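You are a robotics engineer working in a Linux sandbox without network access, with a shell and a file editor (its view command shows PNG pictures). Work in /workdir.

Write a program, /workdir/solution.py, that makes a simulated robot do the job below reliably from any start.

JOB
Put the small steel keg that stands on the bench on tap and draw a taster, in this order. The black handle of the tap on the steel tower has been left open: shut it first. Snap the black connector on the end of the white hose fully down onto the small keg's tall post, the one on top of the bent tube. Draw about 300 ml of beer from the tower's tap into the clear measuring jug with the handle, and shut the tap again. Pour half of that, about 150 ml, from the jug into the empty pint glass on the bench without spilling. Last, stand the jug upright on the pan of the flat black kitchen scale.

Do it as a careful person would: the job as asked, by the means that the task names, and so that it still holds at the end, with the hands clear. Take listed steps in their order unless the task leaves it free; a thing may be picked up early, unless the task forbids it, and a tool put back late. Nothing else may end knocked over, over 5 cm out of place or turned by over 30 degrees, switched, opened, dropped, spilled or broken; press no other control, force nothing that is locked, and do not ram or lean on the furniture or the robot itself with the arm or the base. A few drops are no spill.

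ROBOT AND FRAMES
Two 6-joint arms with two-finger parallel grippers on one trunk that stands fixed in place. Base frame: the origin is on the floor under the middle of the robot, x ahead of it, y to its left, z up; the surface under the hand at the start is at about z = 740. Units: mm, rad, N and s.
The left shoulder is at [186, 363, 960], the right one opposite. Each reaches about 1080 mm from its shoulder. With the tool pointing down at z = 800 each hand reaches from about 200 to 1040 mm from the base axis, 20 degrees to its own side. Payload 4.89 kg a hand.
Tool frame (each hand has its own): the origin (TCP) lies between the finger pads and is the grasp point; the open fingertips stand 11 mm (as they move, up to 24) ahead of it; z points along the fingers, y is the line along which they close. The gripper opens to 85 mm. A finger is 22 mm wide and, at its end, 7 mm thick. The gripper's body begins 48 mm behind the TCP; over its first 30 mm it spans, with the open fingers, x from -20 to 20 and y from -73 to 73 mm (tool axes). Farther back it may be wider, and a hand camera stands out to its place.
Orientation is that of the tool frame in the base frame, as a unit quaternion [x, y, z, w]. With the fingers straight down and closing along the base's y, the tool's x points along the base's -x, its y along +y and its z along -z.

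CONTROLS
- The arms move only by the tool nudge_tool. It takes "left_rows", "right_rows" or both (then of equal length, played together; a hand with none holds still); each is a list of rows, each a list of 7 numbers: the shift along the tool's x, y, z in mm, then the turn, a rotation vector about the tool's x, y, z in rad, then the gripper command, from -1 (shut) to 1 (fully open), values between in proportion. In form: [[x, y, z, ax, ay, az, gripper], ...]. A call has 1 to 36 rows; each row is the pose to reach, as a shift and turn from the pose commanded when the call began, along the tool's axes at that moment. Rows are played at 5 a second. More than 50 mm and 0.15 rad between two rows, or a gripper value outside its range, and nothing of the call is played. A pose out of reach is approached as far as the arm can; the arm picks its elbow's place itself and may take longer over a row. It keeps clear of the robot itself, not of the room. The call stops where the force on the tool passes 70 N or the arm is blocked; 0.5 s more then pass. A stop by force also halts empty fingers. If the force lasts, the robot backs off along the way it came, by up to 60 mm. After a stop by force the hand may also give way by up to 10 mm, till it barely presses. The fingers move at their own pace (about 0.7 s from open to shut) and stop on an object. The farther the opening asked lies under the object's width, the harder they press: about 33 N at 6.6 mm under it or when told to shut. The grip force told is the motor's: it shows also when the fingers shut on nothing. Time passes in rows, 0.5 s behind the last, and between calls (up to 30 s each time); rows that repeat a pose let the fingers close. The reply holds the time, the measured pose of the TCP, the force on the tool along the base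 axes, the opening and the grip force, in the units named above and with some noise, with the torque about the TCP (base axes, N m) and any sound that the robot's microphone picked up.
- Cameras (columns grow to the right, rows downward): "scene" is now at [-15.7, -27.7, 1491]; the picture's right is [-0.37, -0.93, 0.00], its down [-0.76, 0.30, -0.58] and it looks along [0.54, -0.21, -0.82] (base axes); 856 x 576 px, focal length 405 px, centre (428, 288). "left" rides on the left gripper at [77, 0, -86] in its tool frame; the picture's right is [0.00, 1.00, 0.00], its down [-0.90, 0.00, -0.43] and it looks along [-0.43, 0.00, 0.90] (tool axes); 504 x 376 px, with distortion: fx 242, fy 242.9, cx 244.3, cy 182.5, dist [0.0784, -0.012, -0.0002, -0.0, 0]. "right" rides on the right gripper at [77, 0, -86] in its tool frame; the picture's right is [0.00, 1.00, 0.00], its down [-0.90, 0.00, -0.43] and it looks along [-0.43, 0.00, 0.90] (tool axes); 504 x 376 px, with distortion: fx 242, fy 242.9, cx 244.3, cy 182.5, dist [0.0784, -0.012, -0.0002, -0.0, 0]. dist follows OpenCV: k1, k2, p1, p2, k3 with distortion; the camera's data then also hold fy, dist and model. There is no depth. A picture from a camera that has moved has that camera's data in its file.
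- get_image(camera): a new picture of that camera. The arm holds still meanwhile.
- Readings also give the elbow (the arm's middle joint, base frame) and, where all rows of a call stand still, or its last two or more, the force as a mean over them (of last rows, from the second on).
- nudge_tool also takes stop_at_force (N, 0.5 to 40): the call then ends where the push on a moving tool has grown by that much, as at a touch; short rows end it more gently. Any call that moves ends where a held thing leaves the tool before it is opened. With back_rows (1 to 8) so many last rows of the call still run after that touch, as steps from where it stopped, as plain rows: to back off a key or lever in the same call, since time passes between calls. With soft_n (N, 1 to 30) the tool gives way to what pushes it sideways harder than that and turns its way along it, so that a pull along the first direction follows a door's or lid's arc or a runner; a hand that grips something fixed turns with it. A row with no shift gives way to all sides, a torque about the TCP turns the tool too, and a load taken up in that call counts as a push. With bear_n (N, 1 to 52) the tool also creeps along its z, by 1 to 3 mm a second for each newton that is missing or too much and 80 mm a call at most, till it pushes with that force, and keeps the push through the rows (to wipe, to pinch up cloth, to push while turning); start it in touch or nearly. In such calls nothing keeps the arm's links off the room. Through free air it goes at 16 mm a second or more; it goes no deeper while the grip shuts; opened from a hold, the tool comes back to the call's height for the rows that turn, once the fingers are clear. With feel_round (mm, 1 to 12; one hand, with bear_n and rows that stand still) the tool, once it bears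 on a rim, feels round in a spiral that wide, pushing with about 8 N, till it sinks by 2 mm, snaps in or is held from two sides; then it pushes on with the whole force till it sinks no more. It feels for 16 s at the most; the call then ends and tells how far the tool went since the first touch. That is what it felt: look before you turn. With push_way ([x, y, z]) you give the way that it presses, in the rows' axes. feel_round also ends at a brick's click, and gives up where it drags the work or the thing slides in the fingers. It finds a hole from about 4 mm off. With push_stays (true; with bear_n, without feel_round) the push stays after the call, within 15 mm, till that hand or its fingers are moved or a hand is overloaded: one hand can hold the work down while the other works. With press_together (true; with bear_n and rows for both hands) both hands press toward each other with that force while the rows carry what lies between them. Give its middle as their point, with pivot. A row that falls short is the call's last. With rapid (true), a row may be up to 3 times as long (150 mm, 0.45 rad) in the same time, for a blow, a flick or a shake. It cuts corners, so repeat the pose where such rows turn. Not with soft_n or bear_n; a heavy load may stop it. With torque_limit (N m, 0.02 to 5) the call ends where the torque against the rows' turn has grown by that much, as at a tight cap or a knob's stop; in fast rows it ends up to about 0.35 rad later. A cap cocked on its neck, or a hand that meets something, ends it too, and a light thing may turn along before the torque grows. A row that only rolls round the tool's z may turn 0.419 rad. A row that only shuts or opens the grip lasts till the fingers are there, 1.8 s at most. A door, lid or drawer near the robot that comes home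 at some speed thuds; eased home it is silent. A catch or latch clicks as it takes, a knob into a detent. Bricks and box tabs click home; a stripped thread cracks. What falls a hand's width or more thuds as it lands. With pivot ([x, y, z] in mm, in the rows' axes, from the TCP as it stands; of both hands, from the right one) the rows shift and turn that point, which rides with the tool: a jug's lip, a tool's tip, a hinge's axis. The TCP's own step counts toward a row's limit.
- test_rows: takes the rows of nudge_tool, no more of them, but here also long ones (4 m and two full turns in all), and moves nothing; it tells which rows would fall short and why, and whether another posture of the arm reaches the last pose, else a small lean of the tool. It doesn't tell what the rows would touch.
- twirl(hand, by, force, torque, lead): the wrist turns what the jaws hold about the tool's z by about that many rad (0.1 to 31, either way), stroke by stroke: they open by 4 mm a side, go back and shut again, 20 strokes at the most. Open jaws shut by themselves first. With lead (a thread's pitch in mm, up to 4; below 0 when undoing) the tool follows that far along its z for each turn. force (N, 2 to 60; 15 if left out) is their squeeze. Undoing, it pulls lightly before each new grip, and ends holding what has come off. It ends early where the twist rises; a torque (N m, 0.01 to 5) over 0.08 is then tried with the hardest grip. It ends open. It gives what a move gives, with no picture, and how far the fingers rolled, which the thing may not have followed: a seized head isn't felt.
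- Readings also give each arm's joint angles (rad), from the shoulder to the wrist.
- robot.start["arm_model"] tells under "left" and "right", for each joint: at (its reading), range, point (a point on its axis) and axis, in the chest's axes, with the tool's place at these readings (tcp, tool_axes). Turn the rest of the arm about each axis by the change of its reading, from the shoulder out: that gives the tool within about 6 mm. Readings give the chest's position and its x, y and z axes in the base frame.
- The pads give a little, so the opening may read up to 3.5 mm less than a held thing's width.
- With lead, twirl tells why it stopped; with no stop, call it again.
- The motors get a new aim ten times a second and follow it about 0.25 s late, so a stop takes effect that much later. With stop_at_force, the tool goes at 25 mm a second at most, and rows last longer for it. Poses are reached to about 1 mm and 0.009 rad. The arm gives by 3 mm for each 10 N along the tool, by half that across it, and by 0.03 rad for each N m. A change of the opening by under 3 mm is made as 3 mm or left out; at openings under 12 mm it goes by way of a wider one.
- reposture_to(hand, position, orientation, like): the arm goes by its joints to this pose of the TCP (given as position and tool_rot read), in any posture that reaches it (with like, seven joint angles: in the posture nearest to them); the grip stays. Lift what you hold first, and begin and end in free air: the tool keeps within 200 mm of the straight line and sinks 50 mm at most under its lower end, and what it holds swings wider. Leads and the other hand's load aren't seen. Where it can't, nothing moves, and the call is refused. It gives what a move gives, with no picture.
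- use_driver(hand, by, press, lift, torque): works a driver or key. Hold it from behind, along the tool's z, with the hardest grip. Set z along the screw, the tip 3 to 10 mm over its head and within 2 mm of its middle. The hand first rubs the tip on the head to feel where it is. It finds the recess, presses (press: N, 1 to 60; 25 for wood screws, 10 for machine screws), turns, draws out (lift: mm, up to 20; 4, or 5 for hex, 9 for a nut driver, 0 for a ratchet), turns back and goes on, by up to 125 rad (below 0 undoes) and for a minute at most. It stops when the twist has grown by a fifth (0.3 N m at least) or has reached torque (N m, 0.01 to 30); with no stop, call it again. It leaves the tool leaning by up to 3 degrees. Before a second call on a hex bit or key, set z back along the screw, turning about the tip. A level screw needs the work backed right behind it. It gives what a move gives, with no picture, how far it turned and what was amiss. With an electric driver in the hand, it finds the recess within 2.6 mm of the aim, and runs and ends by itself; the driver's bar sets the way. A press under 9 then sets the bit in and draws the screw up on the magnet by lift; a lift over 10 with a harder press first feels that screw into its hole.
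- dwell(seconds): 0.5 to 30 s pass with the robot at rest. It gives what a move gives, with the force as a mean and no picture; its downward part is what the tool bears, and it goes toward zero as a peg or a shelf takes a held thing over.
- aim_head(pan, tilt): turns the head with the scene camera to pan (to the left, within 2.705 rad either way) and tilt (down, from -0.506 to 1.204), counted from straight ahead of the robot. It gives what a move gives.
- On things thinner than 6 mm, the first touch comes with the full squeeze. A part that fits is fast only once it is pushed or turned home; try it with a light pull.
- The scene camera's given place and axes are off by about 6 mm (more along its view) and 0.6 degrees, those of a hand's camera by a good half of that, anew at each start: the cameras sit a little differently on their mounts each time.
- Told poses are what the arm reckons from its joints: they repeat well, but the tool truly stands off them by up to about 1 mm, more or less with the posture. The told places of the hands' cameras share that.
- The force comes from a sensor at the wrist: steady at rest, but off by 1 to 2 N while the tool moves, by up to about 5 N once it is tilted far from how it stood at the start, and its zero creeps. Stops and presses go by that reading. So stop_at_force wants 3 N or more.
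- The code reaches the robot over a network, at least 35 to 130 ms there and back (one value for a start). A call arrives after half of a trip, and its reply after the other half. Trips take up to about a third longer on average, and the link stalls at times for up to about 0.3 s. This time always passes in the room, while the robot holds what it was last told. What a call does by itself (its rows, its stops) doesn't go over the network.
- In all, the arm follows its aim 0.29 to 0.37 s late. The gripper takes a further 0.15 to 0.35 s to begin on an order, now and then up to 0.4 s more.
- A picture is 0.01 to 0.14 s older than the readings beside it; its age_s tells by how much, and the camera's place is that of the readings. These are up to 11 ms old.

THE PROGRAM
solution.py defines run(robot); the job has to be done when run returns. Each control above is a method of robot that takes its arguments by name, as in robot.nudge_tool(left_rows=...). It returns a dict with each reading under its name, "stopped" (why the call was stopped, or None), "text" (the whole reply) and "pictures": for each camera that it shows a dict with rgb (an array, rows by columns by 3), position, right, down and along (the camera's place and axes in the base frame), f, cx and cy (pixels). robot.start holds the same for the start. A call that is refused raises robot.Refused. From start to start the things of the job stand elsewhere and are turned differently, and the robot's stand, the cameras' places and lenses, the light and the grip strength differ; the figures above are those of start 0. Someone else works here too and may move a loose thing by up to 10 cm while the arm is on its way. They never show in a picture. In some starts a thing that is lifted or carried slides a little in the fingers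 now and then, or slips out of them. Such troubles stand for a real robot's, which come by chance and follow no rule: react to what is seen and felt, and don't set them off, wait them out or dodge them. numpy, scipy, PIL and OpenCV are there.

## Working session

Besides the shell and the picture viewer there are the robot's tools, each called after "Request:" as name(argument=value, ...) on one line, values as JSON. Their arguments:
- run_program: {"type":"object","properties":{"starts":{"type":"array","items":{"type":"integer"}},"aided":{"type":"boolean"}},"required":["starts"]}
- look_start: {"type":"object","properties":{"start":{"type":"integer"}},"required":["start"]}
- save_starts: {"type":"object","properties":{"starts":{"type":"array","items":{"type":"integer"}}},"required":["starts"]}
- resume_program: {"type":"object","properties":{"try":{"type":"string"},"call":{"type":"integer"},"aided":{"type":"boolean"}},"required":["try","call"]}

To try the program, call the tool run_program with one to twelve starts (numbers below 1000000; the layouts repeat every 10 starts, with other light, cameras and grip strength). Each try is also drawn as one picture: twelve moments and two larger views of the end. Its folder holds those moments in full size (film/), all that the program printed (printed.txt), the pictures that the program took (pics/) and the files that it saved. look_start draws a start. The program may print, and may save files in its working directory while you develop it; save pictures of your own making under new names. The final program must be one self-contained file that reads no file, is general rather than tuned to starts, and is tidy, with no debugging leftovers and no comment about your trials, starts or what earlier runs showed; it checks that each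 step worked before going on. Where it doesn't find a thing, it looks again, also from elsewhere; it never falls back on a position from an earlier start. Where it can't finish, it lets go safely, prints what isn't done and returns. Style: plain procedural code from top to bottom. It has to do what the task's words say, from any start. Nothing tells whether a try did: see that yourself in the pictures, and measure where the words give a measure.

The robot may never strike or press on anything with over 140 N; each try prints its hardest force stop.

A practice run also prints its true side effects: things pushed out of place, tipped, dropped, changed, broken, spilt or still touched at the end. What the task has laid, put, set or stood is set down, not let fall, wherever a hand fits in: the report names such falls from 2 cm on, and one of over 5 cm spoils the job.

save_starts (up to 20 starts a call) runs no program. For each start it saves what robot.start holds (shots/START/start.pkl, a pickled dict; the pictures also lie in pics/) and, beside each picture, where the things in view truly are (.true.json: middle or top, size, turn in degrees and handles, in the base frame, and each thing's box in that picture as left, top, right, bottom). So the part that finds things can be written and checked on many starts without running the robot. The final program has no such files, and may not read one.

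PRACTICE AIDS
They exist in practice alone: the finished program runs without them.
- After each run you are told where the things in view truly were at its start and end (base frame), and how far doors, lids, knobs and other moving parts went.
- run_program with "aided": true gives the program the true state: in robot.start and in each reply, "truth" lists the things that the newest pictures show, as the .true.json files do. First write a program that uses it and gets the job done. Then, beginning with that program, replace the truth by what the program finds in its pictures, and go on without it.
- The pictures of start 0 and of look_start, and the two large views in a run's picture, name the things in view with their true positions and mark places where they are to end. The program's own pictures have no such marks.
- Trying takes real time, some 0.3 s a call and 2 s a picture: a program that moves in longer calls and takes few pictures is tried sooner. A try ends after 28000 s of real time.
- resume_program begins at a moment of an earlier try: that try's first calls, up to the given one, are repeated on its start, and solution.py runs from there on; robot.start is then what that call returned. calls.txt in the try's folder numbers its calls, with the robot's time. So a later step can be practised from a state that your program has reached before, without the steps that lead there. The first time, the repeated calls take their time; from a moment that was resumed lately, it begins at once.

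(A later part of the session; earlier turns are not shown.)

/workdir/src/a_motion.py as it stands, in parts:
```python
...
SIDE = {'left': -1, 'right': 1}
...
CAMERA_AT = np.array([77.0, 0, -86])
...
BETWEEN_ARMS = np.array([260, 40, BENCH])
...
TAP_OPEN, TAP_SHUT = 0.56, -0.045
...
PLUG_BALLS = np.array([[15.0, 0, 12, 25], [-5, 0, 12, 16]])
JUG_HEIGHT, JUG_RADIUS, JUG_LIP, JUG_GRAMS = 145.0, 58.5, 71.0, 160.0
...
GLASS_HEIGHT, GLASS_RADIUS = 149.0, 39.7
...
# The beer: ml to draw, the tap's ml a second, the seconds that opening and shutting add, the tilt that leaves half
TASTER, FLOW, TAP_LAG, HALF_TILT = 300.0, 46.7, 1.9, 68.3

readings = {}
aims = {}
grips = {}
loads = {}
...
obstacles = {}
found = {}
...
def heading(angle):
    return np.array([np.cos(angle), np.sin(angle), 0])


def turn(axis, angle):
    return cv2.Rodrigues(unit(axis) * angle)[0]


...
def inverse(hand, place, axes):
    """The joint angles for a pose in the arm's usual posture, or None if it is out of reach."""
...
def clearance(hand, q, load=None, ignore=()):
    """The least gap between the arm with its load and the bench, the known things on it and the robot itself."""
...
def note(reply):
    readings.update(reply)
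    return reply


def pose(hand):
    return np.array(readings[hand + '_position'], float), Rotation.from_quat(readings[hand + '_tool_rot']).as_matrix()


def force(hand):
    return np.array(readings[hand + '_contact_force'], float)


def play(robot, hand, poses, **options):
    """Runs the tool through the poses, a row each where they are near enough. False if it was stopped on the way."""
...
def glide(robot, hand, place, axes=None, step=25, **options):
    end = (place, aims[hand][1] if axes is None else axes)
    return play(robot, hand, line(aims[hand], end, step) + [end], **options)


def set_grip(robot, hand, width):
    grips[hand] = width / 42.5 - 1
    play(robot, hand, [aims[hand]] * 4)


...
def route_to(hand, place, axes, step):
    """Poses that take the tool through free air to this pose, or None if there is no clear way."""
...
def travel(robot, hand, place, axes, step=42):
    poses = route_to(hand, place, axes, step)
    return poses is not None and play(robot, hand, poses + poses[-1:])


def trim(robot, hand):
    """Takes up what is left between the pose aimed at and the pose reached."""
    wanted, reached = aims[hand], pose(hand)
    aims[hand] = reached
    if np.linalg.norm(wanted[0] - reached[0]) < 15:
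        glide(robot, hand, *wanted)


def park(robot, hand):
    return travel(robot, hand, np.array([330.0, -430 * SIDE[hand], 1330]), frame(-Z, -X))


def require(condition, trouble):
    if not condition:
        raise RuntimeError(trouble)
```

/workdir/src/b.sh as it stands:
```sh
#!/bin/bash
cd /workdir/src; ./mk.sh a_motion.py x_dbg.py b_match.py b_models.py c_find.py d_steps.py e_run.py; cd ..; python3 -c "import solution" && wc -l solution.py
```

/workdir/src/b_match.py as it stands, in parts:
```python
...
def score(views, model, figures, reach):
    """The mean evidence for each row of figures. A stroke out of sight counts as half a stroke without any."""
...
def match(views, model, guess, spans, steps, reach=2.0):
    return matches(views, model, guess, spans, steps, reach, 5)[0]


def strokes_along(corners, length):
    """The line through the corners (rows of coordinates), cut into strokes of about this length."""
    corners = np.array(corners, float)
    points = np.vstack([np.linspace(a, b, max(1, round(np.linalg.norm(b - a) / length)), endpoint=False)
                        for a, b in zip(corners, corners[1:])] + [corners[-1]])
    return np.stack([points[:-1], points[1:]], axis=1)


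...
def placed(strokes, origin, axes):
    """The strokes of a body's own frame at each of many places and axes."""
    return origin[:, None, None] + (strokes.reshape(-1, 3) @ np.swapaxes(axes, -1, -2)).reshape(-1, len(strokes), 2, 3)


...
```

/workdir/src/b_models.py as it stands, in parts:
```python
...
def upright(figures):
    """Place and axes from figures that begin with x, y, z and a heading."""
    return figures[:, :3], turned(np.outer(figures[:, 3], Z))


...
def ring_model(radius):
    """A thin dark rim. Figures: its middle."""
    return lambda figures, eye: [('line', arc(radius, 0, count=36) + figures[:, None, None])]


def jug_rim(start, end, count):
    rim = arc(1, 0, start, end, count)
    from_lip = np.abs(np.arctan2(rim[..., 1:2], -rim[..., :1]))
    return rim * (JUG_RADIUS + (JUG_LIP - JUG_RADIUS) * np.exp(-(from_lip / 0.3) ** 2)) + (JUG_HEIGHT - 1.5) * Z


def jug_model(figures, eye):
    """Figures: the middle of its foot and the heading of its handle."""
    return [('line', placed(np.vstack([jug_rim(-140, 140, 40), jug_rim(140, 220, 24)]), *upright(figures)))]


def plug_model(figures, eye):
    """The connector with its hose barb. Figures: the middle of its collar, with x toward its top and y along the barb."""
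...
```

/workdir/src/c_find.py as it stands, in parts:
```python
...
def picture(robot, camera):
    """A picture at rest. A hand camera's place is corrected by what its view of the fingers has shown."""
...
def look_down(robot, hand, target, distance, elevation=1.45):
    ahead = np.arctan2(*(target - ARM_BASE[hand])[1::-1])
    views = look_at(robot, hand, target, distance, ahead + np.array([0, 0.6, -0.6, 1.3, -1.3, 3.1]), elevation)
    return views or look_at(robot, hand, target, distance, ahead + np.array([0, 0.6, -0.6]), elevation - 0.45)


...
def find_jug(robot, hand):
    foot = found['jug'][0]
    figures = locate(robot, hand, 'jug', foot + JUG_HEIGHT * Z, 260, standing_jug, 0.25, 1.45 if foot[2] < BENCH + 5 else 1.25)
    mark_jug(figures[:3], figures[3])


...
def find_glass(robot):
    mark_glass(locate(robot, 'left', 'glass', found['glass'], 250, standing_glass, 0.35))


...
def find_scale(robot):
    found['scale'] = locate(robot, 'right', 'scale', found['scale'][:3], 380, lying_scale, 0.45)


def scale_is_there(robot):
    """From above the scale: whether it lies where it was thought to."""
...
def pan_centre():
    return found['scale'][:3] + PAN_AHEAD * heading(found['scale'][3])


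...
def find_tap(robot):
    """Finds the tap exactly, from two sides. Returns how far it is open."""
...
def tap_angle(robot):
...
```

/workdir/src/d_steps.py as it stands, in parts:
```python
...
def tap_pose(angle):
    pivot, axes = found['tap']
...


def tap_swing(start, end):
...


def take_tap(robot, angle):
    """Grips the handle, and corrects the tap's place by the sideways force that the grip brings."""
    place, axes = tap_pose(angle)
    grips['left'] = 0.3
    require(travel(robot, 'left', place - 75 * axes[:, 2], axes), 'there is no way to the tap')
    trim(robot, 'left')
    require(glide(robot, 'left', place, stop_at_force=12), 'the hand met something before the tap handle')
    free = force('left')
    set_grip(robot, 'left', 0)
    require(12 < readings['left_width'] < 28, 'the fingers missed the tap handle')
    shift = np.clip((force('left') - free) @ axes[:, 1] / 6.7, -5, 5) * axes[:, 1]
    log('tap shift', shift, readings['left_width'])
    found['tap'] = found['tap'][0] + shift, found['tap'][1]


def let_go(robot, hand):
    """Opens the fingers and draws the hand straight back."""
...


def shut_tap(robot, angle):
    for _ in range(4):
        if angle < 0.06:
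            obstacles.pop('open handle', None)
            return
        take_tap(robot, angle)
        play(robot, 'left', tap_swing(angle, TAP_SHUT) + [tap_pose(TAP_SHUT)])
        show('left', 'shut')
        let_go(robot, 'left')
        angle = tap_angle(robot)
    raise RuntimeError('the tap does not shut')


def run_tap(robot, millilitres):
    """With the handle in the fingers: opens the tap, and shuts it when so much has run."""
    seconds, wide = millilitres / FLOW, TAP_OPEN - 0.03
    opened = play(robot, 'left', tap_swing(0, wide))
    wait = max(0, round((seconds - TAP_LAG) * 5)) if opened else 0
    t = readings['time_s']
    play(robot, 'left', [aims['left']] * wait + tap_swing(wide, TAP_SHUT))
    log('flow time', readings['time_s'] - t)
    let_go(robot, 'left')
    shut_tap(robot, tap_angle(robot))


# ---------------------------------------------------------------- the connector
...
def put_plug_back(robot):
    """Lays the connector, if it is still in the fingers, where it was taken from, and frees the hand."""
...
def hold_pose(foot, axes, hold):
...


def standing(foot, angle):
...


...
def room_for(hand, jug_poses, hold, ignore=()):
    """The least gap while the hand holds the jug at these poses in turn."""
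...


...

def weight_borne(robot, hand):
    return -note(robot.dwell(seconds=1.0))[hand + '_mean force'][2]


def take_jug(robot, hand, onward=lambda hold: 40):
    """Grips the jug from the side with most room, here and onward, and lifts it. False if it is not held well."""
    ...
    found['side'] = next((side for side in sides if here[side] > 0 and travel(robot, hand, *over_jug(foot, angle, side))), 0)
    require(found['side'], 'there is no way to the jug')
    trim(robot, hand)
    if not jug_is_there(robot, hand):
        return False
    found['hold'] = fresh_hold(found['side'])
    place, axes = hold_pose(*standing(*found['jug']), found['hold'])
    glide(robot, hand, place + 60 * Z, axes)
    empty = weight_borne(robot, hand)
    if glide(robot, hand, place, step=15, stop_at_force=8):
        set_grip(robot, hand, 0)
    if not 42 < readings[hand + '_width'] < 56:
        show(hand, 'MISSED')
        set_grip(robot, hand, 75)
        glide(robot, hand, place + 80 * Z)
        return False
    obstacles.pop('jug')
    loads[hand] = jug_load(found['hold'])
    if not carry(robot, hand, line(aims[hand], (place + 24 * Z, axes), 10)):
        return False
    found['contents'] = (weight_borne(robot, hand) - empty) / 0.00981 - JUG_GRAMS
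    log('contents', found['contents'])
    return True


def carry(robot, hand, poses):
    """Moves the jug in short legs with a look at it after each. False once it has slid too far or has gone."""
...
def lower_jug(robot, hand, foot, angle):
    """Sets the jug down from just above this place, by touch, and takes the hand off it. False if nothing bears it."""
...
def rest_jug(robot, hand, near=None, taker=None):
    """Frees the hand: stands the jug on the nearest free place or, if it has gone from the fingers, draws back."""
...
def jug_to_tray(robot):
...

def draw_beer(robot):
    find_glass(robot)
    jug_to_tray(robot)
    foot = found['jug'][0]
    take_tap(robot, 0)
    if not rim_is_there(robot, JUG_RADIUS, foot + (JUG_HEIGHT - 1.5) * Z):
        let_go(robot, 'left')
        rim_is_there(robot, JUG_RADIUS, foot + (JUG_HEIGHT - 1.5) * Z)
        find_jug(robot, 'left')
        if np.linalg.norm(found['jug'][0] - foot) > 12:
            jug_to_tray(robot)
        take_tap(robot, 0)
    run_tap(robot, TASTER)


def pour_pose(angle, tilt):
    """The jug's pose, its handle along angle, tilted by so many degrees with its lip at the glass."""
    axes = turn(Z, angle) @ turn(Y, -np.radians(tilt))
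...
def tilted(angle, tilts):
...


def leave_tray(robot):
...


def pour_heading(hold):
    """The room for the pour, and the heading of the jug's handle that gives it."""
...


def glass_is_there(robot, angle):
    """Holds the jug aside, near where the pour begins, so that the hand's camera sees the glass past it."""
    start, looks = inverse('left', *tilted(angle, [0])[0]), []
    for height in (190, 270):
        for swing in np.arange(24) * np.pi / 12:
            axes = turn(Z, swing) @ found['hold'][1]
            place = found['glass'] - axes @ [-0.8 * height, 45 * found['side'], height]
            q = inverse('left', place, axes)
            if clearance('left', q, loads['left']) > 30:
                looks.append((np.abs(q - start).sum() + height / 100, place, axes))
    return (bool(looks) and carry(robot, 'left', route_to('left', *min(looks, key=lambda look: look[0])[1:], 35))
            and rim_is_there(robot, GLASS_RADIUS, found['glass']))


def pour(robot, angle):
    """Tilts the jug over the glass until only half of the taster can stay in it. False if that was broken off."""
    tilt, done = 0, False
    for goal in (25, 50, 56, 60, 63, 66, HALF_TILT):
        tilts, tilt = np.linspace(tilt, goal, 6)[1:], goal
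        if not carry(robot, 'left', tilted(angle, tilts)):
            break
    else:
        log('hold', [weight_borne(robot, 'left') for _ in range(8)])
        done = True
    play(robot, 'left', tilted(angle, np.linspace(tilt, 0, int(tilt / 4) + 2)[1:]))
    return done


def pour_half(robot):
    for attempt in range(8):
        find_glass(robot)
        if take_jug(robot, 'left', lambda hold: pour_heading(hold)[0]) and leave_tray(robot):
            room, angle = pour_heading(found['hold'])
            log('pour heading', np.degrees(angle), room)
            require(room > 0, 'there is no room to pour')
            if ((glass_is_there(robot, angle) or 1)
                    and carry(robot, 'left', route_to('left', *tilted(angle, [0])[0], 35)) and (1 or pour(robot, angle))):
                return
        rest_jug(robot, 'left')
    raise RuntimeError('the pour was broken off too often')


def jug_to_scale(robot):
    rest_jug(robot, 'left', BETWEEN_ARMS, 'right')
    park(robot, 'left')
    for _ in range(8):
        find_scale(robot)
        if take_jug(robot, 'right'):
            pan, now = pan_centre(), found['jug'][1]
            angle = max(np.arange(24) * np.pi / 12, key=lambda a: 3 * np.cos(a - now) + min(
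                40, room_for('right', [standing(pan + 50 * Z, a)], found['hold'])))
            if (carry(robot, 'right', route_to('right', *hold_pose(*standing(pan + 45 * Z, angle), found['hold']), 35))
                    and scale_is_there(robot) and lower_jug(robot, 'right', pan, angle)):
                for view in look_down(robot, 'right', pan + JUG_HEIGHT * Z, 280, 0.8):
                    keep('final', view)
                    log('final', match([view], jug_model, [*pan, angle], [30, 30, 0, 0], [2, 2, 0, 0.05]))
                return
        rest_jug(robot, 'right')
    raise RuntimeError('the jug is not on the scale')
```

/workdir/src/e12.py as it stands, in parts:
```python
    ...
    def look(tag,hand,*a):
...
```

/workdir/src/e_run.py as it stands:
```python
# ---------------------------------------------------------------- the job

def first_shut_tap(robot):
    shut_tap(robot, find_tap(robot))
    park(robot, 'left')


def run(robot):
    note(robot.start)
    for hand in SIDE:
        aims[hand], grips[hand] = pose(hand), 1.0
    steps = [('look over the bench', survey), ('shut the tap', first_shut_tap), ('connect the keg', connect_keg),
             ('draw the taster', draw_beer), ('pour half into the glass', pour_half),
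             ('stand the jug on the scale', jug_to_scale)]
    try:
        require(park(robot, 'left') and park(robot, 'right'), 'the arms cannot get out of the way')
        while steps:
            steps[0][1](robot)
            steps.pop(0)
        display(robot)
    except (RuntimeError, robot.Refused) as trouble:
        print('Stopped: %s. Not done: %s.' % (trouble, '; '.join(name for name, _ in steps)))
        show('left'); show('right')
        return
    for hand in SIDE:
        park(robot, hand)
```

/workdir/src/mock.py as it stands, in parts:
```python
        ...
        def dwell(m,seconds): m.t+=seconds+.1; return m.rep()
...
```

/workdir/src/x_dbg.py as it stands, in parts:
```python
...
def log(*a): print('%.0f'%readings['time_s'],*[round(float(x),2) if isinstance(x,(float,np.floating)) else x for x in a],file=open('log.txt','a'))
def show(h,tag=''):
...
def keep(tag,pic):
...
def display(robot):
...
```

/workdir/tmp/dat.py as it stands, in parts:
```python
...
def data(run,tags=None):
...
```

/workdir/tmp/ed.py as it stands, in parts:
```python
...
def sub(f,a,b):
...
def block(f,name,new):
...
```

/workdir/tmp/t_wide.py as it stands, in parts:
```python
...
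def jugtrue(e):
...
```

View /workdir/tmp/v.png

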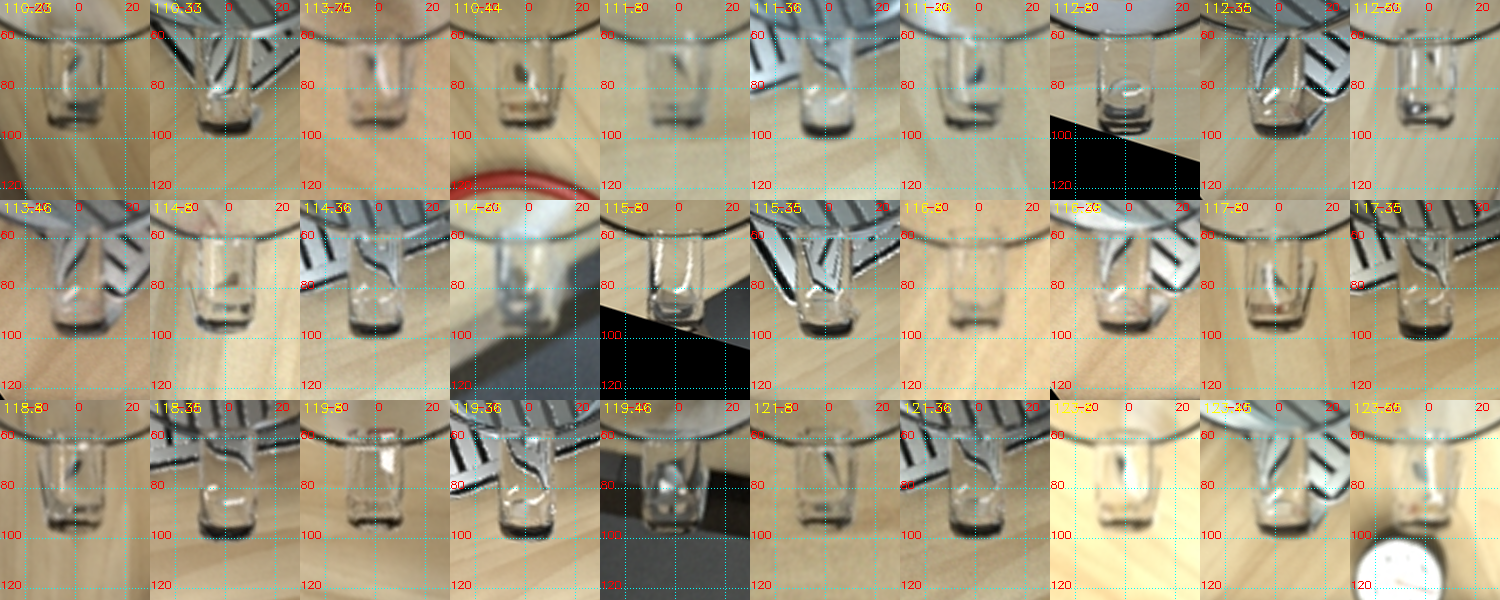

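```bash
cd /workdir/tmp; cat > t_h2.py <<'EOF'
from vis import *
from t_wide import jugtrue
def PV(e): return {k:x for k,x in e['pic'].items() if isinstance(k,str)}
D=[e for e in data('02[345]',['jug']) if jugtrue(e) is not None]
S=[]; seen=set()
for e in D:
    t=jugtrue(e); key=(e['id'].split('.')[0][-3:],int(t[0]//20))
    if key in seen: continue
    seen.add(key); v=PV(e)
    f,s=match([v],jug_model,t,[6,6,0,0.1],[1.5,1.5,0,0.04]); S.append((e['id'],v,f,t))
def bar(r,z,n=8): return strokes_along([(r,-8,z),(r,8,z)],16/n)
for z in(105,110,115,120,125,130):
    print(z,np.array([np.mean([score([v],lambda F,eye:[('line',placed(bar(r,z),*upright(F)))],f[None],2)[0] for _,v,f,t in S]) for r in range(90,106)]))
def model(n,r,z): return lambda F,eye: [('line', placed(np.vstack([jug_rim(-140, 140, 40), jug_rim(140, 220, 24)]+([bar(r,z,n)] if n else [])), *upright(F)))]
for n in(0,8,14):
    out=[]
    for id,v,f,t in S:
        A=np.arange(0,2*np.pi,0.04); F=np.tile(f,(len(A),1)); F[:,3]+=A
        s=score([v],model(n,98,118),F,2); far=(A>0.3)&(A<2*np.pi-0.3); out.append(s[~far].max()-s[far].max())
    print(n,np.sort(out)[:14],np.median(out))
EOF
python3 t_h2.py
```

```text
105 [-0.47 -0.56 -0.67 -0.65 -0.61 -0.67 -0.7  -0.42 -0.13 -0.01  0.09  0.01 -0.07 -0.1  -0.17 -0.36]
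110 [-0.49 -0.57 -0.6  -0.65 -0.74 -0.82 -0.7  -0.22  0.18  0.54  0.35 -0.   -0.14 -0.36 -0.59 -0.74]
115 [-0.45 -0.54 -0.69 -0.78 -0.84 -0.79 -0.34  0.46  0.7   0.54  0.14 -0.27 -0.63 -0.81 -0.78 -0.68]
120 [-0.49 -0.69 -0.78 -0.8  -0.68 -0.26  0.37  0.69  0.61  0.22 -0.49 -0.82 -0.83 -0.78 -0.68 -0.56]
125 [-0.61 -0.71 -0.65 -0.41 -0.14  0.15  0.49  0.51 -0.04 -0.46 -0.77 -0.81 -0.75 -0.66 -0.54 -0.38]
130 [-0.48 -0.39 -0.26 -0.1  -0.04  0.08  0.05 -0.13 -0.33 -0.58 -0.74 -0.7  -0.61 -0.5  -0.37 -0.26]
0 [0.03 0.05 0.05 0.06 0.07 0.09 0.12 0.12 0.13 0.13 0.15 0.17 0.17 0.23] 0.25932715833187103
8 [0.13 0.15 0.16 0.17 0.18 0.19 0.2  0.2  0.22 0.24 0.24 0.24 0.24 0.25] 0.25654664304521346
14 [0.15 0.18 0.19 0.2  0.2  0.21 0.22 0.22 0.22 0.22 0.25 0.25 0.28 0.28] 0.28472571495251775
```

```bash
cd /workdir/tmp; python3 - <<'EOF'
from ed import *
block('b_models.py','jug_model','''
def jug_model(figures, eye):
    """The rim with its lip, and the end of the handle. Figures: the middle of the foot and the handle's heading."""
    lines = [jug_rim(-140, 140, 40), jug_rim(140, 220, 24), strokes_along([(97.5, -8, 117), (97.5, 8, 117)], 1.2)]
    return [('line', placed(np.vstack(lines), *upright(figures)))]
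''')
sub('a_motion.py',"300.0, 46.7, 1.9, 68.3","300.0, 46.7, 2.05, 68.3")
block('c_find.py','rim_is_there','''
def rim_is_there(robot, radius, rim, least):
    """Whether the left hand's camera shows a rim of this radius where it was thought to be."""
    view = picture(robot, 'left')
    keep('watch', view)
    place, fit = match([view], ring_model(radius), rim, [12, 12, 0], [2, 2, 0], 2.5)
    log('watch', place - rim, fit)
    return fit > least and np.linalg.norm(place - rim) < 8


def jug_is_on_scale(robot):
    """From aside, since the rim does not show against the black pan: whether the jug stands upright on it."""
    pan, angle = pan_centre(), found['jug'][1]
    for elevation in (0.8, 0.6):
        for view in look_down(robot, 'right', pan + JUG_HEIGHT * Z, 280, elevation):
            keep('final', view)
            figures, fit = match([view], jug_model, [*pan, angle], [30, 30, 0, 0], [2, 2, 0, 0.05])
            log('final', figures[:3] - pan, fit)
            if fit > 0.2:
                return True
    return False
''')
block('d_steps.py','take_tap','''
def reach_for_tap(robot, angle):
    place, axes = tap_pose(angle)
    grips['left'] = 0.3
    require(travel(robot, 'left', place - 75 * axes[:, 2], axes), 'there is no way to the tap')
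    trim(robot, 'left')


def grip_tap(robot, angle):
    """Grips the handle, and corrects the tap's place by the sideways force. If it misses, the hand draws back."""
    place, axes = tap_pose(angle)
    if glide(robot, 'left', place, stop_at_force=12):
        free = force('left')
        set_grip(robot, 'left', 0)
        if 12 < readings['left_width'] < 28:
            shift = np.clip((force('left') - free) @ axes[:, 1] / 6.7, -5, 5) * axes[:, 1]
            log('tap shift', shift, readings['left_width'])
            found['tap'] = found['tap'][0] + shift, found['tap'][1]
            return True
    show('left', 'TAP MISSED')
    let_go(robot, 'left')
    return False
''')
block('d_steps.py','shut_tap','''
def shut_tap(robot, angle):
    for _ in range(5):
        if angle < 0.06:
            obstacles.pop('open handle', None)
            return
        reach_for_tap(robot, angle)
        if grip_tap(robot, angle):
            play(robot, 'left', tap_swing(angle, TAP_SHUT) + [tap_pose(TAP_SHUT)])
            show('left', 'shut')
            let_go(robot, 'left')
            angle = tap_angle(robot)
        else:
            angle = find_tap(robot)
    raise RuntimeError('the tap does not shut')
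''')
block('d_steps.py','run_tap','''
def run_tap(robot, millilitres):
    """With the handle in the fingers: opens the tap, and shuts it when so much has run."""
    wide, rows = TAP_OPEN - 0.03, round((millilitres / FLOW - TAP_LAG) * 5)
    opened = play(robot, 'left', tap_swing(0, wide))
    t = readings['time_s']
    play(robot, 'left', [aims['left']] * rows + tap_swing(wide, TAP_SHUT) if opened else [tap_pose(TAP_SHUT)])
    log('flow time', readings['time_s'] - t)
    let_go(robot, 'left')
    shut_tap(robot, tap_angle(robot))
    return opened
''')
block('d_steps.py','draw_beer','''
def draw_beer(robot):
    find_glass(robot)
    jug_to_tray(robot)
    for attempt in range(5):
        foot = found['jug'][0]
        reach_for_tap(robot, 0)
        if attempt < 1 and not rim_is_there(robot, JUG_RADIUS, foot + (JUG_HEIGHT - 1.5) * Z, 0.08):
            find_jug(robot, 'left')
            if np.linalg.norm(found['jug'][0] - foot) > 10:
                jug_to_tray(robot)
        elif grip_tap(robot, 0) and run_tap(robot, TASTER):
            return
        else:
            shut_tap(robot, find_tap(robot))
    raise RuntimeError('the tap does not open')
''')
block('d_steps.py','glass_is_there','''
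def glass_is_there(robot, angle):
    """Holds the jug aside, near where the pour begins, so that the hand's camera sees the glass past it."""
    start, looks = inverse('left', *tilted(angle, [0])[0]), []
    for height in (190, 270):
        for swing in np.arange(24) * np.pi / 12:
            axes = turn(Z, swing) @ found['hold'][1]
            place = found['glass'] - axes @ [CAMERA_AT[0] + 10, 25 * found['side'], height]
            q = inverse('left', place, axes)
            if clearance('left', q, loads['left']) > 30:
                looks.append((np.abs(q - start).sum() + height / 100, place, axes))
    return (bool(looks) and carry(robot, 'left', route_to('left', *min(looks, key=lambda look: look[0])[1:], 35))
            and rim_is_there(robot, GLASS_RADIUS, found['glass'], 0.2))
''')
block('d_steps.py','pour','''
def pour(robot, angle):
    """Tilts the jug over the glass until only half of the taster can stay in it. False if that was broken off."""
    tilt, done, before = 0, False, grams_borne(robot, 'left')
    for goal in (25, 50, 56, 60, 63, 66, HALF_TILT):
        tilts, tilt = np.linspace(tilt, goal, 6)[1:], goal
        if not carry(robot, 'left', tilted(angle, tilts)):
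            break
    else:
        note(robot.dwell(seconds=8))
        done = True
    play(robot, 'left', tilted(angle, np.linspace(tilt, 0, int(tilt / 4) + 2)[1:]))
    found['poured'] = found.get('poured', 0) + before - grams_borne(robot, 'left')
    log('poured', found['poured'])
    return done
''')
block('d_steps.py','weight_borne','''
def grams_borne(robot, hand):
    return -note(robot.dwell(seconds=1.0))[hand + '_mean force'][2] / 0.00981
''')
sub('d_steps.py',"empty = weight_borne(robot, hand)","empty = grams_borne(robot, hand)")
sub('d_steps.py',"(weight_borne(robot, hand) - empty) / 0.00981 - JUG_GRAMS","grams_borne(robot, hand) - empty - JUG_GRAMS")
block('d_steps.py','pour_half','''
def pour_half(robot):
    for attempt in range(8):
        find_glass(robot)
        if take_jug(robot, 'left', lambda hold: pour_heading(hold)[0]) and leave_tray(robot):
            require('poured' in found or found['contents'] > TASTER / 2, 'the jug is too light to hold the taster')
            room, angle = pour_heading(found['hold'])
            log('pour heading', np.degrees(angle), room)
            require(room > 0, 'there is no room to pour')
            if ((attempt > 2 or glass_is_there(robot, angle))
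                    and carry(robot, 'left', route_to('left', *tilted(angle, [0])[0], 35)) and pour(robot, angle)):
                return
        rest_jug(robot, 'left')
    raise RuntimeError('the pour was broken off too often')
''')
block('d_steps.py','jug_to_scale','''
def jug_to_scale(robot):
    rest_jug(robot, 'left', BETWEEN_ARMS, 'right')
    park(robot, 'left')
    for _ in range(8):
        find_scale(robot)
        if take_jug(robot, 'right'):
            pan, now = pan_centre(), found['jug'][1]
            angle = max(np.arange(24) * np.pi / 12, key=lambda a: 3 * np.cos(a - now) + min(
                40, room_for('right', [standing(pan + 50 * Z, a)], found['hold'])))
            if (carry(robot, 'right', route_to('right', *hold_pose(*standing(pan + 45 * Z, angle), found['hold']), 35))
                    and scale_is_there(robot) and lower_jug(robot, 'right', pan, angle) and jug_is_on_scale(robot)):
                return
        rest_jug(robot, 'right')
    raise RuntimeError('the jug is not on the scale')
''')
open('e_run.py','w').write('''# ---------------------------------------------------------------- the job

def first_shut_tap(robot):
    shut_tap(robot, find_tap(robot))
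    park(robot, 'left')


def clear_hand(robot, hand):
    """Sets down what the hand still holds, and takes it out of the way."""
    try:
        if loads.get(hand) is PLUG_BALLS:
            put_plug_back(robot)
        rest_jug(robot, hand)
        park(robot, hand)
    except (RuntimeError, robot.Refused) as trouble:
        print('The %s hand is not clear: %s.' % (hand, trouble))


def run(robot):
    note(robot.start)
    for hand in SIDE:
        aims[hand], grips[hand] = pose(hand), 1.0
    steps = [('look over the bench', survey), ('shut the tap', first_shut_tap), ('connect the keg', connect_keg),
             ('draw the taster', draw_beer), ('pour half into the glass', pour_half),
             ('stand the jug on the scale', jug_to_scale)]
    try:
        require(park(robot, 'left') and park(robot, 'right'), 'the arms cannot get out of the way')
        while steps:
            steps[0][1](robot)
            steps.pop(0)
        display(robot)
    except (RuntimeError, robot.Refused) as trouble:
        print('Stopped: %s. Not done: %s.' % (trouble, '; '.join(name for name, _ in steps)))
        show('left'); show('right')
    for hand in SIDE:
        clear_hand(robot, hand)
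''')
EOF
../src/b.sh
```

```text
1509 solution.py
```

Request:
run_program(starts=[44,89,118,126,127,133,131,130], aided=true)

```text
start 44: the program ran to its end; ended at 473 s after 264 calls; force stops 0; side effects: none; picture: runs/026_start44/film.png
truly, at the start (base frame, mm): tap handle middle [788.0, 200.0, 1074.0], turned to 32.0 degrees (shut 0.0, open 32.0); small keg beer post middle [480.0, -20.0, 1194.0], turned to 0.0 degrees (shut 0.0, open 180.0); measuring jug middle [319.0, 505.0, 812.0], turned -82.0 degrees; pint glass middle [468.0, 266.0, 815.0], turned 82.0 degrees; kitchen scale pan top [358.0, -420.0, 758.0], turned -90.0 degrees; small keg clamp swing bolt middle [507.0, -41.0, 1057.0], turned to 0.1 degrees (shut 0.0, open 95.0); small keg gas post middle [516.0, 18.0, 1081.0], turned to 0.0 degrees (shut 0.0, open 180.0); small keg clamp middle [492.0, 5.0, 1057.0], turned -98.0 degrees; small keg clamp wing nut middle [538.0, -46.0, 1057.0], turned to 4.8 degrees (shut 0.0, open 2520.0); small keg clamp jaw middle [530.0, 2.0, 1057.0], turned to -0.2 degrees (shut 0.0, open 115.0); small keg cap middle [508.0, 5.0, 983.0], turned 0.0 degrees
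truly, at the end (base frame, mm): tap handle middle [820.0, 200.0, 1083.0], turned to 0.0 degrees (shut 0.0, open 32.0); small keg beer post middle [480.0, -20.0, 1194.0], turned to 0.0 degrees (shut 0.0, open 180.0); measuring jug middle [343.0, -409.0, 830.0], turned 135.0 degrees; pint glass middle [468.0, 266.0, 815.0], turned 82.0 degrees; kitchen scale pan top [358.0, -420.0, 758.0], turned -90.0 degrees; black beer disconnect middle [463.0, -32.0, 1213.0], turned -148.0 degrees
truly, parts that move: tap handle turns from 0 (shut) to 32 (open) degrees: 32 at the start, -0 to 32 on the way, 0 at the end; small keg beer post turns from 0 (shut) to 180 (open) degrees: 0 at the start, 0 to 0 on the way, 0 at the end; small keg clamp swing bolt turns from 0 (shut) to 95 (open) degrees: 0.1 at the start, 0.1 to 0.2 on the way, 0.2 at the end; small keg gas post turns from 0 (shut) to 180 (open) degrees: 0 at the start, 0 to 0 on the way, 0 at the end; small keg clamp wing nut turns from 0 (shut) to 2520 (open) degrees: 4.8 at the start, 4.8 to 5.1 on the way, 5.1 at the end; small keg clamp jaw turns from 0 (shut) to 115 (open) degrees: -0.2 at the start, -0.2 to -0.2 on the way, -0.2 at the end; regulator knob turns from 0 (shut) to 300 (open) degrees: 0 at the start, 0 to 0 on the way, 0 at the end; gas bottle valve turns from 0 (shut) to 270 (open) degrees: 0 at the start, 0 to 0 on the way, 0 at the end

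start 89: the program ran to its end; ended at 440 s after 238 calls; force stops 0; side effects: none; picture: runs/026_start89/film.png
truly, at the start (base frame, mm): tap handle middle [788.0, 150.0, 1074.0], turned to 32.0 degrees (shut 0.0, open 32.0); small keg beer post middle [480.0, -70.0, 1194.0], turned to 0.0 degrees (shut 0.0, open 180.0); measuring jug middle [301.0, 327.0, 812.0], turned 11.0 degrees; pint glass middle [440.0, 464.0, 815.0], turned -6.0 degrees; kitchen scale pan top [358.0, -470.0, 758.0], turned -90.0 degrees; small keg gas post middle [516.0, -31.0, 1081.0], turned to 0.0 degrees (shut 0.0, open 180.0); small keg clamp middle [492.0, -45.0, 1057.0], turned -98.0 degrees; small keg clamp swing bolt middle [507.0, -91.0, 1057.0], turned to 0.1 degrees (shut 0.0, open 95.0); small keg clamp wing nut middle [538.0, -96.0, 1057.0], turned to 4.8 degrees (shut 0.0, open 2520.0); small keg clamp jaw middle [530.0, -48.0, 1057.0], turned to -0.2 degrees (shut 0.0, open 115.0); small keg cap middle [508.0, -45.0, 983.0], turned 0.0 degrees
truly, at the end (base frame, mm): tap handle middle [820.0, 150.0, 1083.0], turned to 0.0 degrees (shut 0.0, open 32.0); small keg beer post middle [480.0, -70.0, 1194.0], turned to 0.0 degrees (shut 0.0, open 180.0); measuring jug middle [346.0, -482.0, 830.0], turned -136.0 degrees; pint glass middle [440.0, 464.0, 815.0], turned -6.0 degrees; kitchen scale pan top [358.0, -470.0, 758.0], turned -90.0 degrees; black beer disconnect middle [465.0, -84.0, 1213.0], turned -137.0 degrees; black beer disconnect collar middle [479.0, -71.0, 1200.0], slid to -0.0 (shut 0.0, open 4.0)
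truly, parts that move: tap handle turns from 0 (shut) to 32 (open) degrees: 32 at the start, -0 to 32 on the way, 0 at the end; small keg beer post turns from 0 (shut) to 180 (open) degrees: 0 at the start, 0 to 0 on the way, 0 at the end; small keg gas post turns from 0 (shut) to 180 (open) degrees: 0 at the start, 0 to 0 on the way, -0 at the end; small keg clamp swing bolt turns from 0 (shut) to 95 (open) degrees: 0.1 at the start, 0.1 to 0.2 on the way, 0.2 at the end; small keg clamp wing nut turns from 0 (shut) to 2520 (open) degrees: 4.8 at the start, 4.8 to 5.1 on the way, 5.1 at the end; small keg clamp jaw turns from 0 (shut) to 115 (open) degrees: -0.2 at the start, -0.2 to -0.2 on the way, -0.2 at the end; regulator knob turns from 0 (shut) to 300 (open) degrees: 0 at the start, 0 to 0 on the way, 0 at the end; gas bottle valve turns from 0 (shut) to 270 (open) degrees: 0 at the start, 0 to 0 on the way, 0 at the end

start 118: the program ran to its end; ended at 418 s after 232 calls; force stops 0; side effects: none; picture: runs/026_start118/film.png
truly, at the start (base frame, mm): tap handle middle [838.0, 150.0, 1074.0], turned to 32.0 degrees (shut 0.0, open 32.0); small keg beer post middle [530.0, -70.0, 1194.0], turned to 0.0 degrees (shut 0.0, open 180.0); measuring jug middle [400.0, 184.0, 812.0], turned -90.0 degrees; pint glass middle [680.0, 378.0, 815.0], turned -13.0 degrees; kitchen scale pan top [408.0, -470.0, 758.0], turned -90.0 degrees; small keg clamp swing bolt middle [557.0, -91.0, 1057.0], turned to 0.1 degrees (shut 0.0, open 95.0); small keg clamp middle [542.0, -45.0, 1057.0], turned -98.0 degrees; small keg gas post middle [566.0, -32.0, 1081.0], turned to 0.0 degrees (shut 0.0, open 180.0); small keg clamp wing nut middle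 [588.0, -96.0, 1057.0], turned to 4.8 degrees (shut 0.0, open 2520.0); small keg clamp jaw middle [580.0, -48.0, 1057.0], turned to -0.2 degrees (shut 0.0, open 115.0); small keg cap middle [558.0, -45.0, 983.0], turned 0.0 degrees
truly, at the end (base frame, mm): tap handle middle [870.0, 150.0, 1083.0], turned to 0.0 degrees (shut 0.0, open 32.0); small keg beer post middle [530.0, -70.0, 1194.0], turned to 0.0 degrees (shut 0.0, open 180.0); measuring jug middle [402.0, -455.0, 830.0], turned 120.0 degrees; pint glass middle [680.0, 378.0, 815.0], turned -13.0 degrees; kitchen scale pan top [408.0, -470.0, 758.0], turned -90.0 degrees; black beer disconnect middle [512.0, -78.0, 1213.0], turned -163.0 degrees; black beer disconnect collar middle [529.0, -71.0, 1200.0], slid to -0.0 (shut 0.0, open 4.0)
truly, parts that move: tap handle turns from 0 (shut) to 32 (open) degrees: 32 at the start, -0 to 32 on the way, 0 at the end; small keg beer post turns from 0 (shut) to 180 (open) degrees: 0 at the start, 0 to 0 on the way, 0 at the end; small keg clamp swing bolt turns from 0 (shut) to 95 (open) degrees: 0.1 at the start, 0.1 to 0.2 on the way, 0.2 at the end; small keg gas post turns from 0 (shut) to 180 (open) degrees: 0 at the start, 0 to 0 on the way, 0 at the end; small keg clamp wing nut turns from 0 (shut) to 2520 (open) degrees: 4.8 at the start, 4.8 to 5.1 on the way, 5.1 at the end; small keg clamp jaw turns from 0 (shut) to 115 (open) degrees: -0.2 at the start, -0.2 to -0.2 on the way, -0.2 at the end; regulator knob turns from 0 (shut) to 300 (open) degrees: 0 at the start, 0 to 0 on the way, 0 at the end; bleeder pull ring slides from 0 (shut) to 5 (open) mm: -0 at the start, -0 to -0 on the way, -0 at the end

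start 126: the program ran to its end; ended at 434 s after 236 calls; force stops 0; side effects: none; picture: runs/026_start126/film.png
truly, at the start (base frame, mm): tap handle middle [788.0, 150.0, 1074.0], turned to 32.0 degrees (shut 0.0, open 32.0); small keg beer post middle [480.0, -70.0, 1194.0], turned to 0.0 degrees (shut 0.0, open 180.0); measuring jug middle [271.0, 222.0, 812.0], turned -61.0 degrees; pint glass middle [619.0, 170.0, 815.0], turned -136.0 degrees; kitchen scale pan top [358.0, -470.0, 758.0], turned -90.0 degrees; small keg clamp swing bolt middle [507.0, -91.0, 1057.0], turned to 0.1 degrees (shut 0.0, open 95.0); small keg gas post middle [516.0, -32.0, 1081.0], turned to 0.0 degrees (shut 0.0, open 180.0); small keg clamp middle [492.0, -45.0, 1057.0], turned -98.0 degrees; small keg clamp wing nut middle [538.0, -96.0, 1057.0], turned to 4.8 degrees (shut 0.0, open 2520.0); small keg clamp jaw middle [530.0, -48.0, 1057.0], turned to -0.2 degrees (shut 0.0, open 115.0); small keg cap middle [508.0, -45.0, 983.0], turned 0.0 degrees
truly, at the end (base frame, mm): tap handle middle [820.0, 150.0, 1083.0], turned to 0.0 degrees (shut 0.0, open 32.0); small keg beer post middle [480.0, -70.0, 1194.0], turned to 0.0 degrees (shut 0.0, open 180.0); measuring jug middle [355.0, -455.0, 830.0], turned 105.0 degrees; pint glass middle [619.0, 170.0, 815.0], turned -136.0 degrees; kitchen scale pan top [358.0, -470.0, 758.0], turned -90.0 degrees; black beer disconnect middle [464.0, -83.0, 1213.0], turned -142.0 degrees; black beer disconnect collar middle [479.0, -71.0, 1200.0], slid to -0.0 (shut 0.0, open 4.0)
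truly, parts that move: tap handle turns from 0 (shut) to 32 (open) degrees: 32 at the start, -0 to 32 on the way, 0 at the end; small keg beer post turns from 0 (shut) to 180 (open) degrees: 0 at the start, 0 to 0 on the way, 0 at the end; small keg clamp swing bolt turns from 0 (shut) to 95 (open) degrees: 0.1 at the start, 0.1 to 0.2 on the way, 0.2 at the end; small keg gas post turns from 0 (shut) to 180 (open) degrees: 0 at the start, 0 to 0 on the way, 0 at the end; small keg clamp wing nut turns from 0 (shut) to 2520 (open) degrees: 4.8 at the start, 4.8 to 5.2 on the way, 5.2 at the end; small keg clamp jaw turns from 0 (shut) to 115 (open) degrees: -0.2 at the start, -0.2 to -0.2 on the way, -0.2 at the end; regulator knob turns from 0 (shut) to 300 (open) degrees: 0 at the start, 0 to 0 on the way, 0 at the end; gas bottle valve turns from 0 (shut) to 270 (open) degrees: 0 at the start, 0 to 0 on the way, 0 at the end

start 127: the program ran to its end; ended at 427 s after 230 calls; force stops 0; side effects: none; picture: runs/026_start127/film.png
truly, at the start (base frame, mm): tap handle middle [838.0, 150.0, 1074.0], turned to 32.0 degrees (shut 0.0, open 32.0); small keg beer post middle [530.0, -70.0, 1194.0], turned to 0.0 degrees (shut 0.0, open 180.0); measuring jug middle [302.0, 342.0, 812.0], turned 78.0 degrees; pint glass middle [522.0, 216.0, 815.0], turned 162.0 degrees; kitchen scale pan top [408.0, -470.0, 758.0], turned -90.0 degrees; small keg gas post middle [566.0, -32.0, 1081.0], turned to 0.0 degrees (shut 0.0, open 180.0); small keg clamp middle [542.0, -45.0, 1057.0], turned -98.0 degrees; small keg clamp swing bolt middle [557.0, -91.0, 1057.0], turned to 0.1 degrees (shut 0.0, open 95.0); small keg clamp wing nut middle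 [588.0, -96.0, 1057.0], turned to 4.8 degrees (shut 0.0, open 2520.0); small keg clamp jaw middle [580.0, -48.0, 1057.0], turned to -0.2 degrees (shut 0.0, open 115.0); small keg cap middle [558.0, -45.0, 983.0], turned 0.0 degrees
truly, at the end (base frame, mm): tap handle middle [870.0, 150.0, 1083.0], turned to 0.0 degrees (shut 0.0, open 32.0); small keg beer post middle [530.0, -70.0, 1194.0], turned to 0.0 degrees (shut 0.0, open 180.0); measuring jug middle [393.0, -462.0, 830.0], turned 148.0 degrees; pint glass middle [522.0, 216.0, 815.0], turned 162.0 degrees; kitchen scale pan top [408.0, -470.0, 758.0], turned -90.0 degrees; black beer disconnect middle [512.0, -79.0, 1213.0], turned -159.0 degrees; black beer disconnect collar middle [529.0, -71.0, 1200.0], slid to -0.0 (shut 0.0, open 4.0)
truly, parts that move: tap handle turns from 0 (shut) to 32 (open) degrees: 32 at the start, -0 to 32 on the way, 0 at the end; small keg beer post turns from 0 (shut) to 180 (open) degrees: 0 at the start, 0 to 0 on the way, 0 at the end; small keg gas post turns from 0 (shut) to 180 (open) degrees: 0 at the start, 0 to 0 on the way, 0 at the end; small keg clamp swing bolt turns from 0 (shut) to 95 (open) degrees: 0.1 at the start, 0.1 to 0.2 on the way, 0.2 at the end; small keg clamp wing nut turns from 0 (shut) to 2520 (open) degrees: 4.8 at the start, 4.8 to 5.5 on the way, 5.5 at the end; small keg clamp jaw turns from 0 (shut) to 115 (open) degrees: -0.2 at the start, -0.2 to -0.2 on the way, -0.2 at the end; regulator knob turns from 0 (shut) to 300 (open) degrees: 0 at the start, 0 to 0 on the way, 0 at the end; grey gas disconnect collar slides from 0 (shut) to 4 (open) mm: -0 at the start, -0 to -0 on the way, -0 at the end

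start 133: the program ran to its end; ended at 617 s after 328 calls; force stops 0; side effects: jug tipped; spilled 290 ml or g; jug was dropped, not set down; something was spilt; picture: runs/026_start133/film.png
truly, at the start (base frame, mm): tap handle middle [888.0, 100.0, 1074.0], turned to 32.0 degrees (shut 0.0, open 32.0); small keg beer post middle [580.0, -120.0, 1194.0], turned to 0.0 degrees (shut 0.0, open 180.0); measuring jug middle [363.0, 298.0, 812.0], turned 36.0 degrees; pint glass middle [709.0, 122.0, 815.0], turned -29.0 degrees; kitchen scale pan top [458.0, -520.0, 758.0], turned -90.0 degrees; small keg clamp middle [592.0, -95.0, 1057.0], turned -98.0 degrees; small keg gas post middle [616.0, -82.0, 1081.0], turned to 0.0 degrees (shut 0.0, open 180.0); small keg clamp swing bolt middle [607.0, -141.0, 1057.0], turned to 0.1 degrees (shut 0.0, open 95.0); small keg clamp jaw middle [630.0, -98.0, 1057.0], turned to -0.2 degrees (shut 0.0, open 115.0); small keg clamp wing nut middle [638.0, -146.0, 1057.0], turned to 4.8 degrees (shut 0.0, open 2520.0); small keg cap middle [608.0, -95.0, 983.0], turned 0.0 degrees
truly, at the end (base frame, mm): tap handle middle [920.0, 100.0, 1083.0], turned to 0.0 degrees (shut 0.0, open 32.0); small keg beer post middle [580.0, -120.0, 1194.0], turned to 0.0 degrees (shut 0.0, open 180.0); measuring jug middle [713.0, 230.0, 795.0], turned -45.0 degrees; pint glass middle [711.0, 123.0, 815.0], turned -39.0 degrees; kitchen scale pan top [458.0, -520.0, 758.0], turned -90.0 degrees; black beer disconnect middle [561.0, -127.0, 1213.0], turned -169.0 degrees; black beer disconnect collar middle [579.0, -121.0, 1200.0], slid to -0.0 (shut 0.0, open 4.0)
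truly, parts that move: tap handle turns from 0 (shut) to 32 (open) degrees: 32 at the start, -0 to 32 on the way, 0 at the end; small keg beer post turns from 0 (shut) to 180 (open) degrees: 0 at the start, 0 to 0 on the way, 0 at the end; small keg gas post turns from 0 (shut) to 180 (open) degrees: 0 at the start, 0 to 0 on the way, 0 at the end; small keg clamp swing bolt turns from 0 (shut) to 95 (open) degrees: 0.1 at the start, 0.1 to 0.2 on the way, 0.2 at the end; small keg clamp jaw turns from 0 (shut) to 115 (open) degrees: -0.2 at the start, -0.2 to -0.2 on the way, -0.2 at the end; small keg clamp wing nut turns from 0 (shut) to 2520 (open) degrees: 4.8 at the start, 4.8 to 5.6 on the way, 5.6 at the end; grey gas disconnect collar slides from 0 (shut) to 4 (open) mm: -0 at the start, -0 to -0 on the way, -0 at the end; bleeder pull ring slides from 0 (shut) to 5 (open) mm: -0 at the start, -0 to -0 on the way, -0 at the end
Stopped: the jug is not to be found. Not done: pour half into the glass; stand the jug on the scale.

start 131: the program ran to its end; ended at 624 s after 329 calls; force stops 0; side effects: jug tipped; spilled 133 ml or g; something was spilt; picture: runs/026_start131/film.png
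truly, at the start (base frame, mm): tap handle middle [788.0, 150.0, 1074.0], turned to 32.0 degrees (shut 0.0, open 32.0); small keg beer post middle [480.0, -70.0, 1194.0], turned to 0.0 degrees (shut 0.0, open 180.0); measuring jug middle [295.0, 171.0, 812.0], turned -3.0 degrees; pint glass middle [437.0, 501.0, 815.0], turned 180.0 degrees; kitchen scale pan top [358.0, -470.0, 758.0], turned -90.0 degrees; small keg gas post middle [516.0, -32.0, 1081.0], turned to 0.0 degrees (shut 0.0, open 180.0); small keg clamp swing bolt middle [507.0, -91.0, 1057.0], turned to 0.1 degrees (shut 0.0, open 95.0); small keg clamp middle [492.0, -45.0, 1057.0], turned -98.0 degrees; small keg clamp wing nut middle [538.0, -96.0, 1057.0], turned to 4.8 degrees (shut 0.0, open 2520.0); small keg clamp jaw middle [530.0, -48.0, 1057.0], turned to -0.2 degrees (shut 0.0, open 115.0); small keg cap middle [508.0, -45.0, 983.0], turned 0.0 degrees
truly, at the end (base frame, mm): tap handle middle [820.0, 150.0, 1083.0], turned to 0.0 degrees (shut 0.0, open 32.0); small keg beer post middle [480.0, -70.0, 1194.0], turned to 0.0 degrees (shut 0.0, open 180.0); measuring jug middle [237.0, -140.0, 806.0], turned 149.0 degrees; pint glass middle [437.0, 501.0, 815.0], turned 180.0 degrees; kitchen scale pan top [358.0, -470.0, 758.0], turned -90.0 degrees; black beer disconnect middle [463.0, -81.0, 1213.0], turned -153.0 degrees; black beer disconnect collar middle [479.0, -71.0, 1200.0], slid to -0.0 (shut 0.0, open 4.0)
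truly, parts that move: tap handle turns from 0 (shut) to 32 (open) degrees: 32 at the start, -0 to 32 on the way, 0 at the end; small keg beer post turns from 0 (shut) to 180 (open) degrees: 0 at the start, 0 to 0 on the way, 0 at the end; small keg gas post turns from 0 (shut) to 180 (open) degrees: 0 at the start, 0 to 0 on the way, 0 at the end; small keg clamp swing bolt turns from 0 (shut) to 95 (open) degrees: 0.1 at the start, 0.1 to 0.2 on the way, 0.2 at the end; small keg clamp wing nut turns from 0 (shut) to 2520 (open) degrees: 4.8 at the start, 4.8 to 6.5 on the way, 6.5 at the end; small keg clamp jaw turns from 0 (shut) to 115 (open) degrees: -0.2 at the start, -0.2 to -0.2 on the way, -0.2 at the end; regulator knob turns from 0 (shut) to 300 (open) degrees: 0 at the start, 0 to 0 on the way, 0 at the end; gas bottle valve turns from 0 (shut) to 270 (open) degrees: 0 at the start, 0 to 0 on the way, 0 at the end
Stopped: the jug is not to be found. Not done: stand the jug on the scale.

start 130: the program ran to its end; ended at 448 s after 248 calls; force stops 0; side effects: none; picture: runs/026_start130/film.png
truly, at the start (base frame, mm): tap handle middle [788.0, 150.0, 1074.0], turned to 32.0 degrees (shut 0.0, open 32.0); small keg beer post middle [480.0, -70.0, 1194.0], turned to 0.0 degrees (shut 0.0, open 180.0); measuring jug middle [270.0, 73.0, 812.0], turned -116.0 degrees; pint glass middle [571.0, 159.0, 815.0], turned 94.0 degrees; kitchen scale pan top [358.0, -470.0, 758.0], turned -90.0 degrees; small keg gas post middle [516.0, -31.0, 1081.0], turned to 0.0 degrees (shut 0.0, open 180.0); small keg clamp swing bolt middle [507.0, -91.0, 1057.0], turned to 0.1 degrees (shut 0.0, open 95.0); small keg clamp middle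 [492.0, -45.0, 1057.0], turned -98.0 degrees; small keg clamp wing nut middle [538.0, -96.0, 1057.0], turned to 4.8 degrees (shut 0.0, open 2520.0); small keg clamp jaw middle [530.0, -48.0, 1057.0], turned to -0.2 degrees (shut 0.0, open 115.0); small keg cap middle [508.0, -45.0, 983.0], turned 0.0 degrees
truly, at the end (base frame, mm): tap handle middle [820.0, 150.0, 1083.0], turned to 0.0 degrees (shut 0.0, open 32.0); small keg beer post middle [480.0, -70.0, 1194.0], turned to 0.0 degrees (shut 0.0, open 180.0); measuring jug middle [347.0, -486.0, 830.0], turned -119.0 degrees; pint glass middle [571.0, 159.0, 815.0], turned 94.0 degrees; kitchen scale pan top [358.0, -470.0, 758.0], turned -90.0 degrees; black beer disconnect middle [465.0, -84.0, 1213.0], turned -138.0 degrees; black beer disconnect collar middle [479.0, -71.0, 1200.0], slid to -0.0 (shut 0.0, open 4.0)
truly, parts that move: tap handle turns from 0 (shut) to 32 (open) degrees: 32 at the start, -0 to 32 on the way, 0 at the end; small keg beer post turns from 0 (shut) to 180 (open) degrees: 0 at the start, 0 to 0 on the way, 0 at the end; small keg gas post turns from 0 (shut) to 180 (open) degrees: 0 at the start, 0 to 0 on the way, 0 at the end; small keg clamp swing bolt turns from 0 (shut) to 95 (open) degrees: 0.1 at the start, 0.1 to 0.2 on the way, 0.2 at the end; small keg clamp wing nut turns from 0 (shut) to 2520 (open) degrees: 4.8 at the start, 4.8 to 5 on the way, 5 at the end; small keg clamp jaw turns from 0 (shut) to 115 (open) degrees: -0.2 at the start, -0.2 to -0.2 on the way, -0.2 at the end; regulator knob turns from 0 (shut) to 300 (open) degrees: 0 at the start, 0 to 0 on the way, 0 at the end; gas bottle valve turns from 0 (shut) to 270 (open) degrees: 0 at the start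, 0 to 0 on the way, 0 at the end
```

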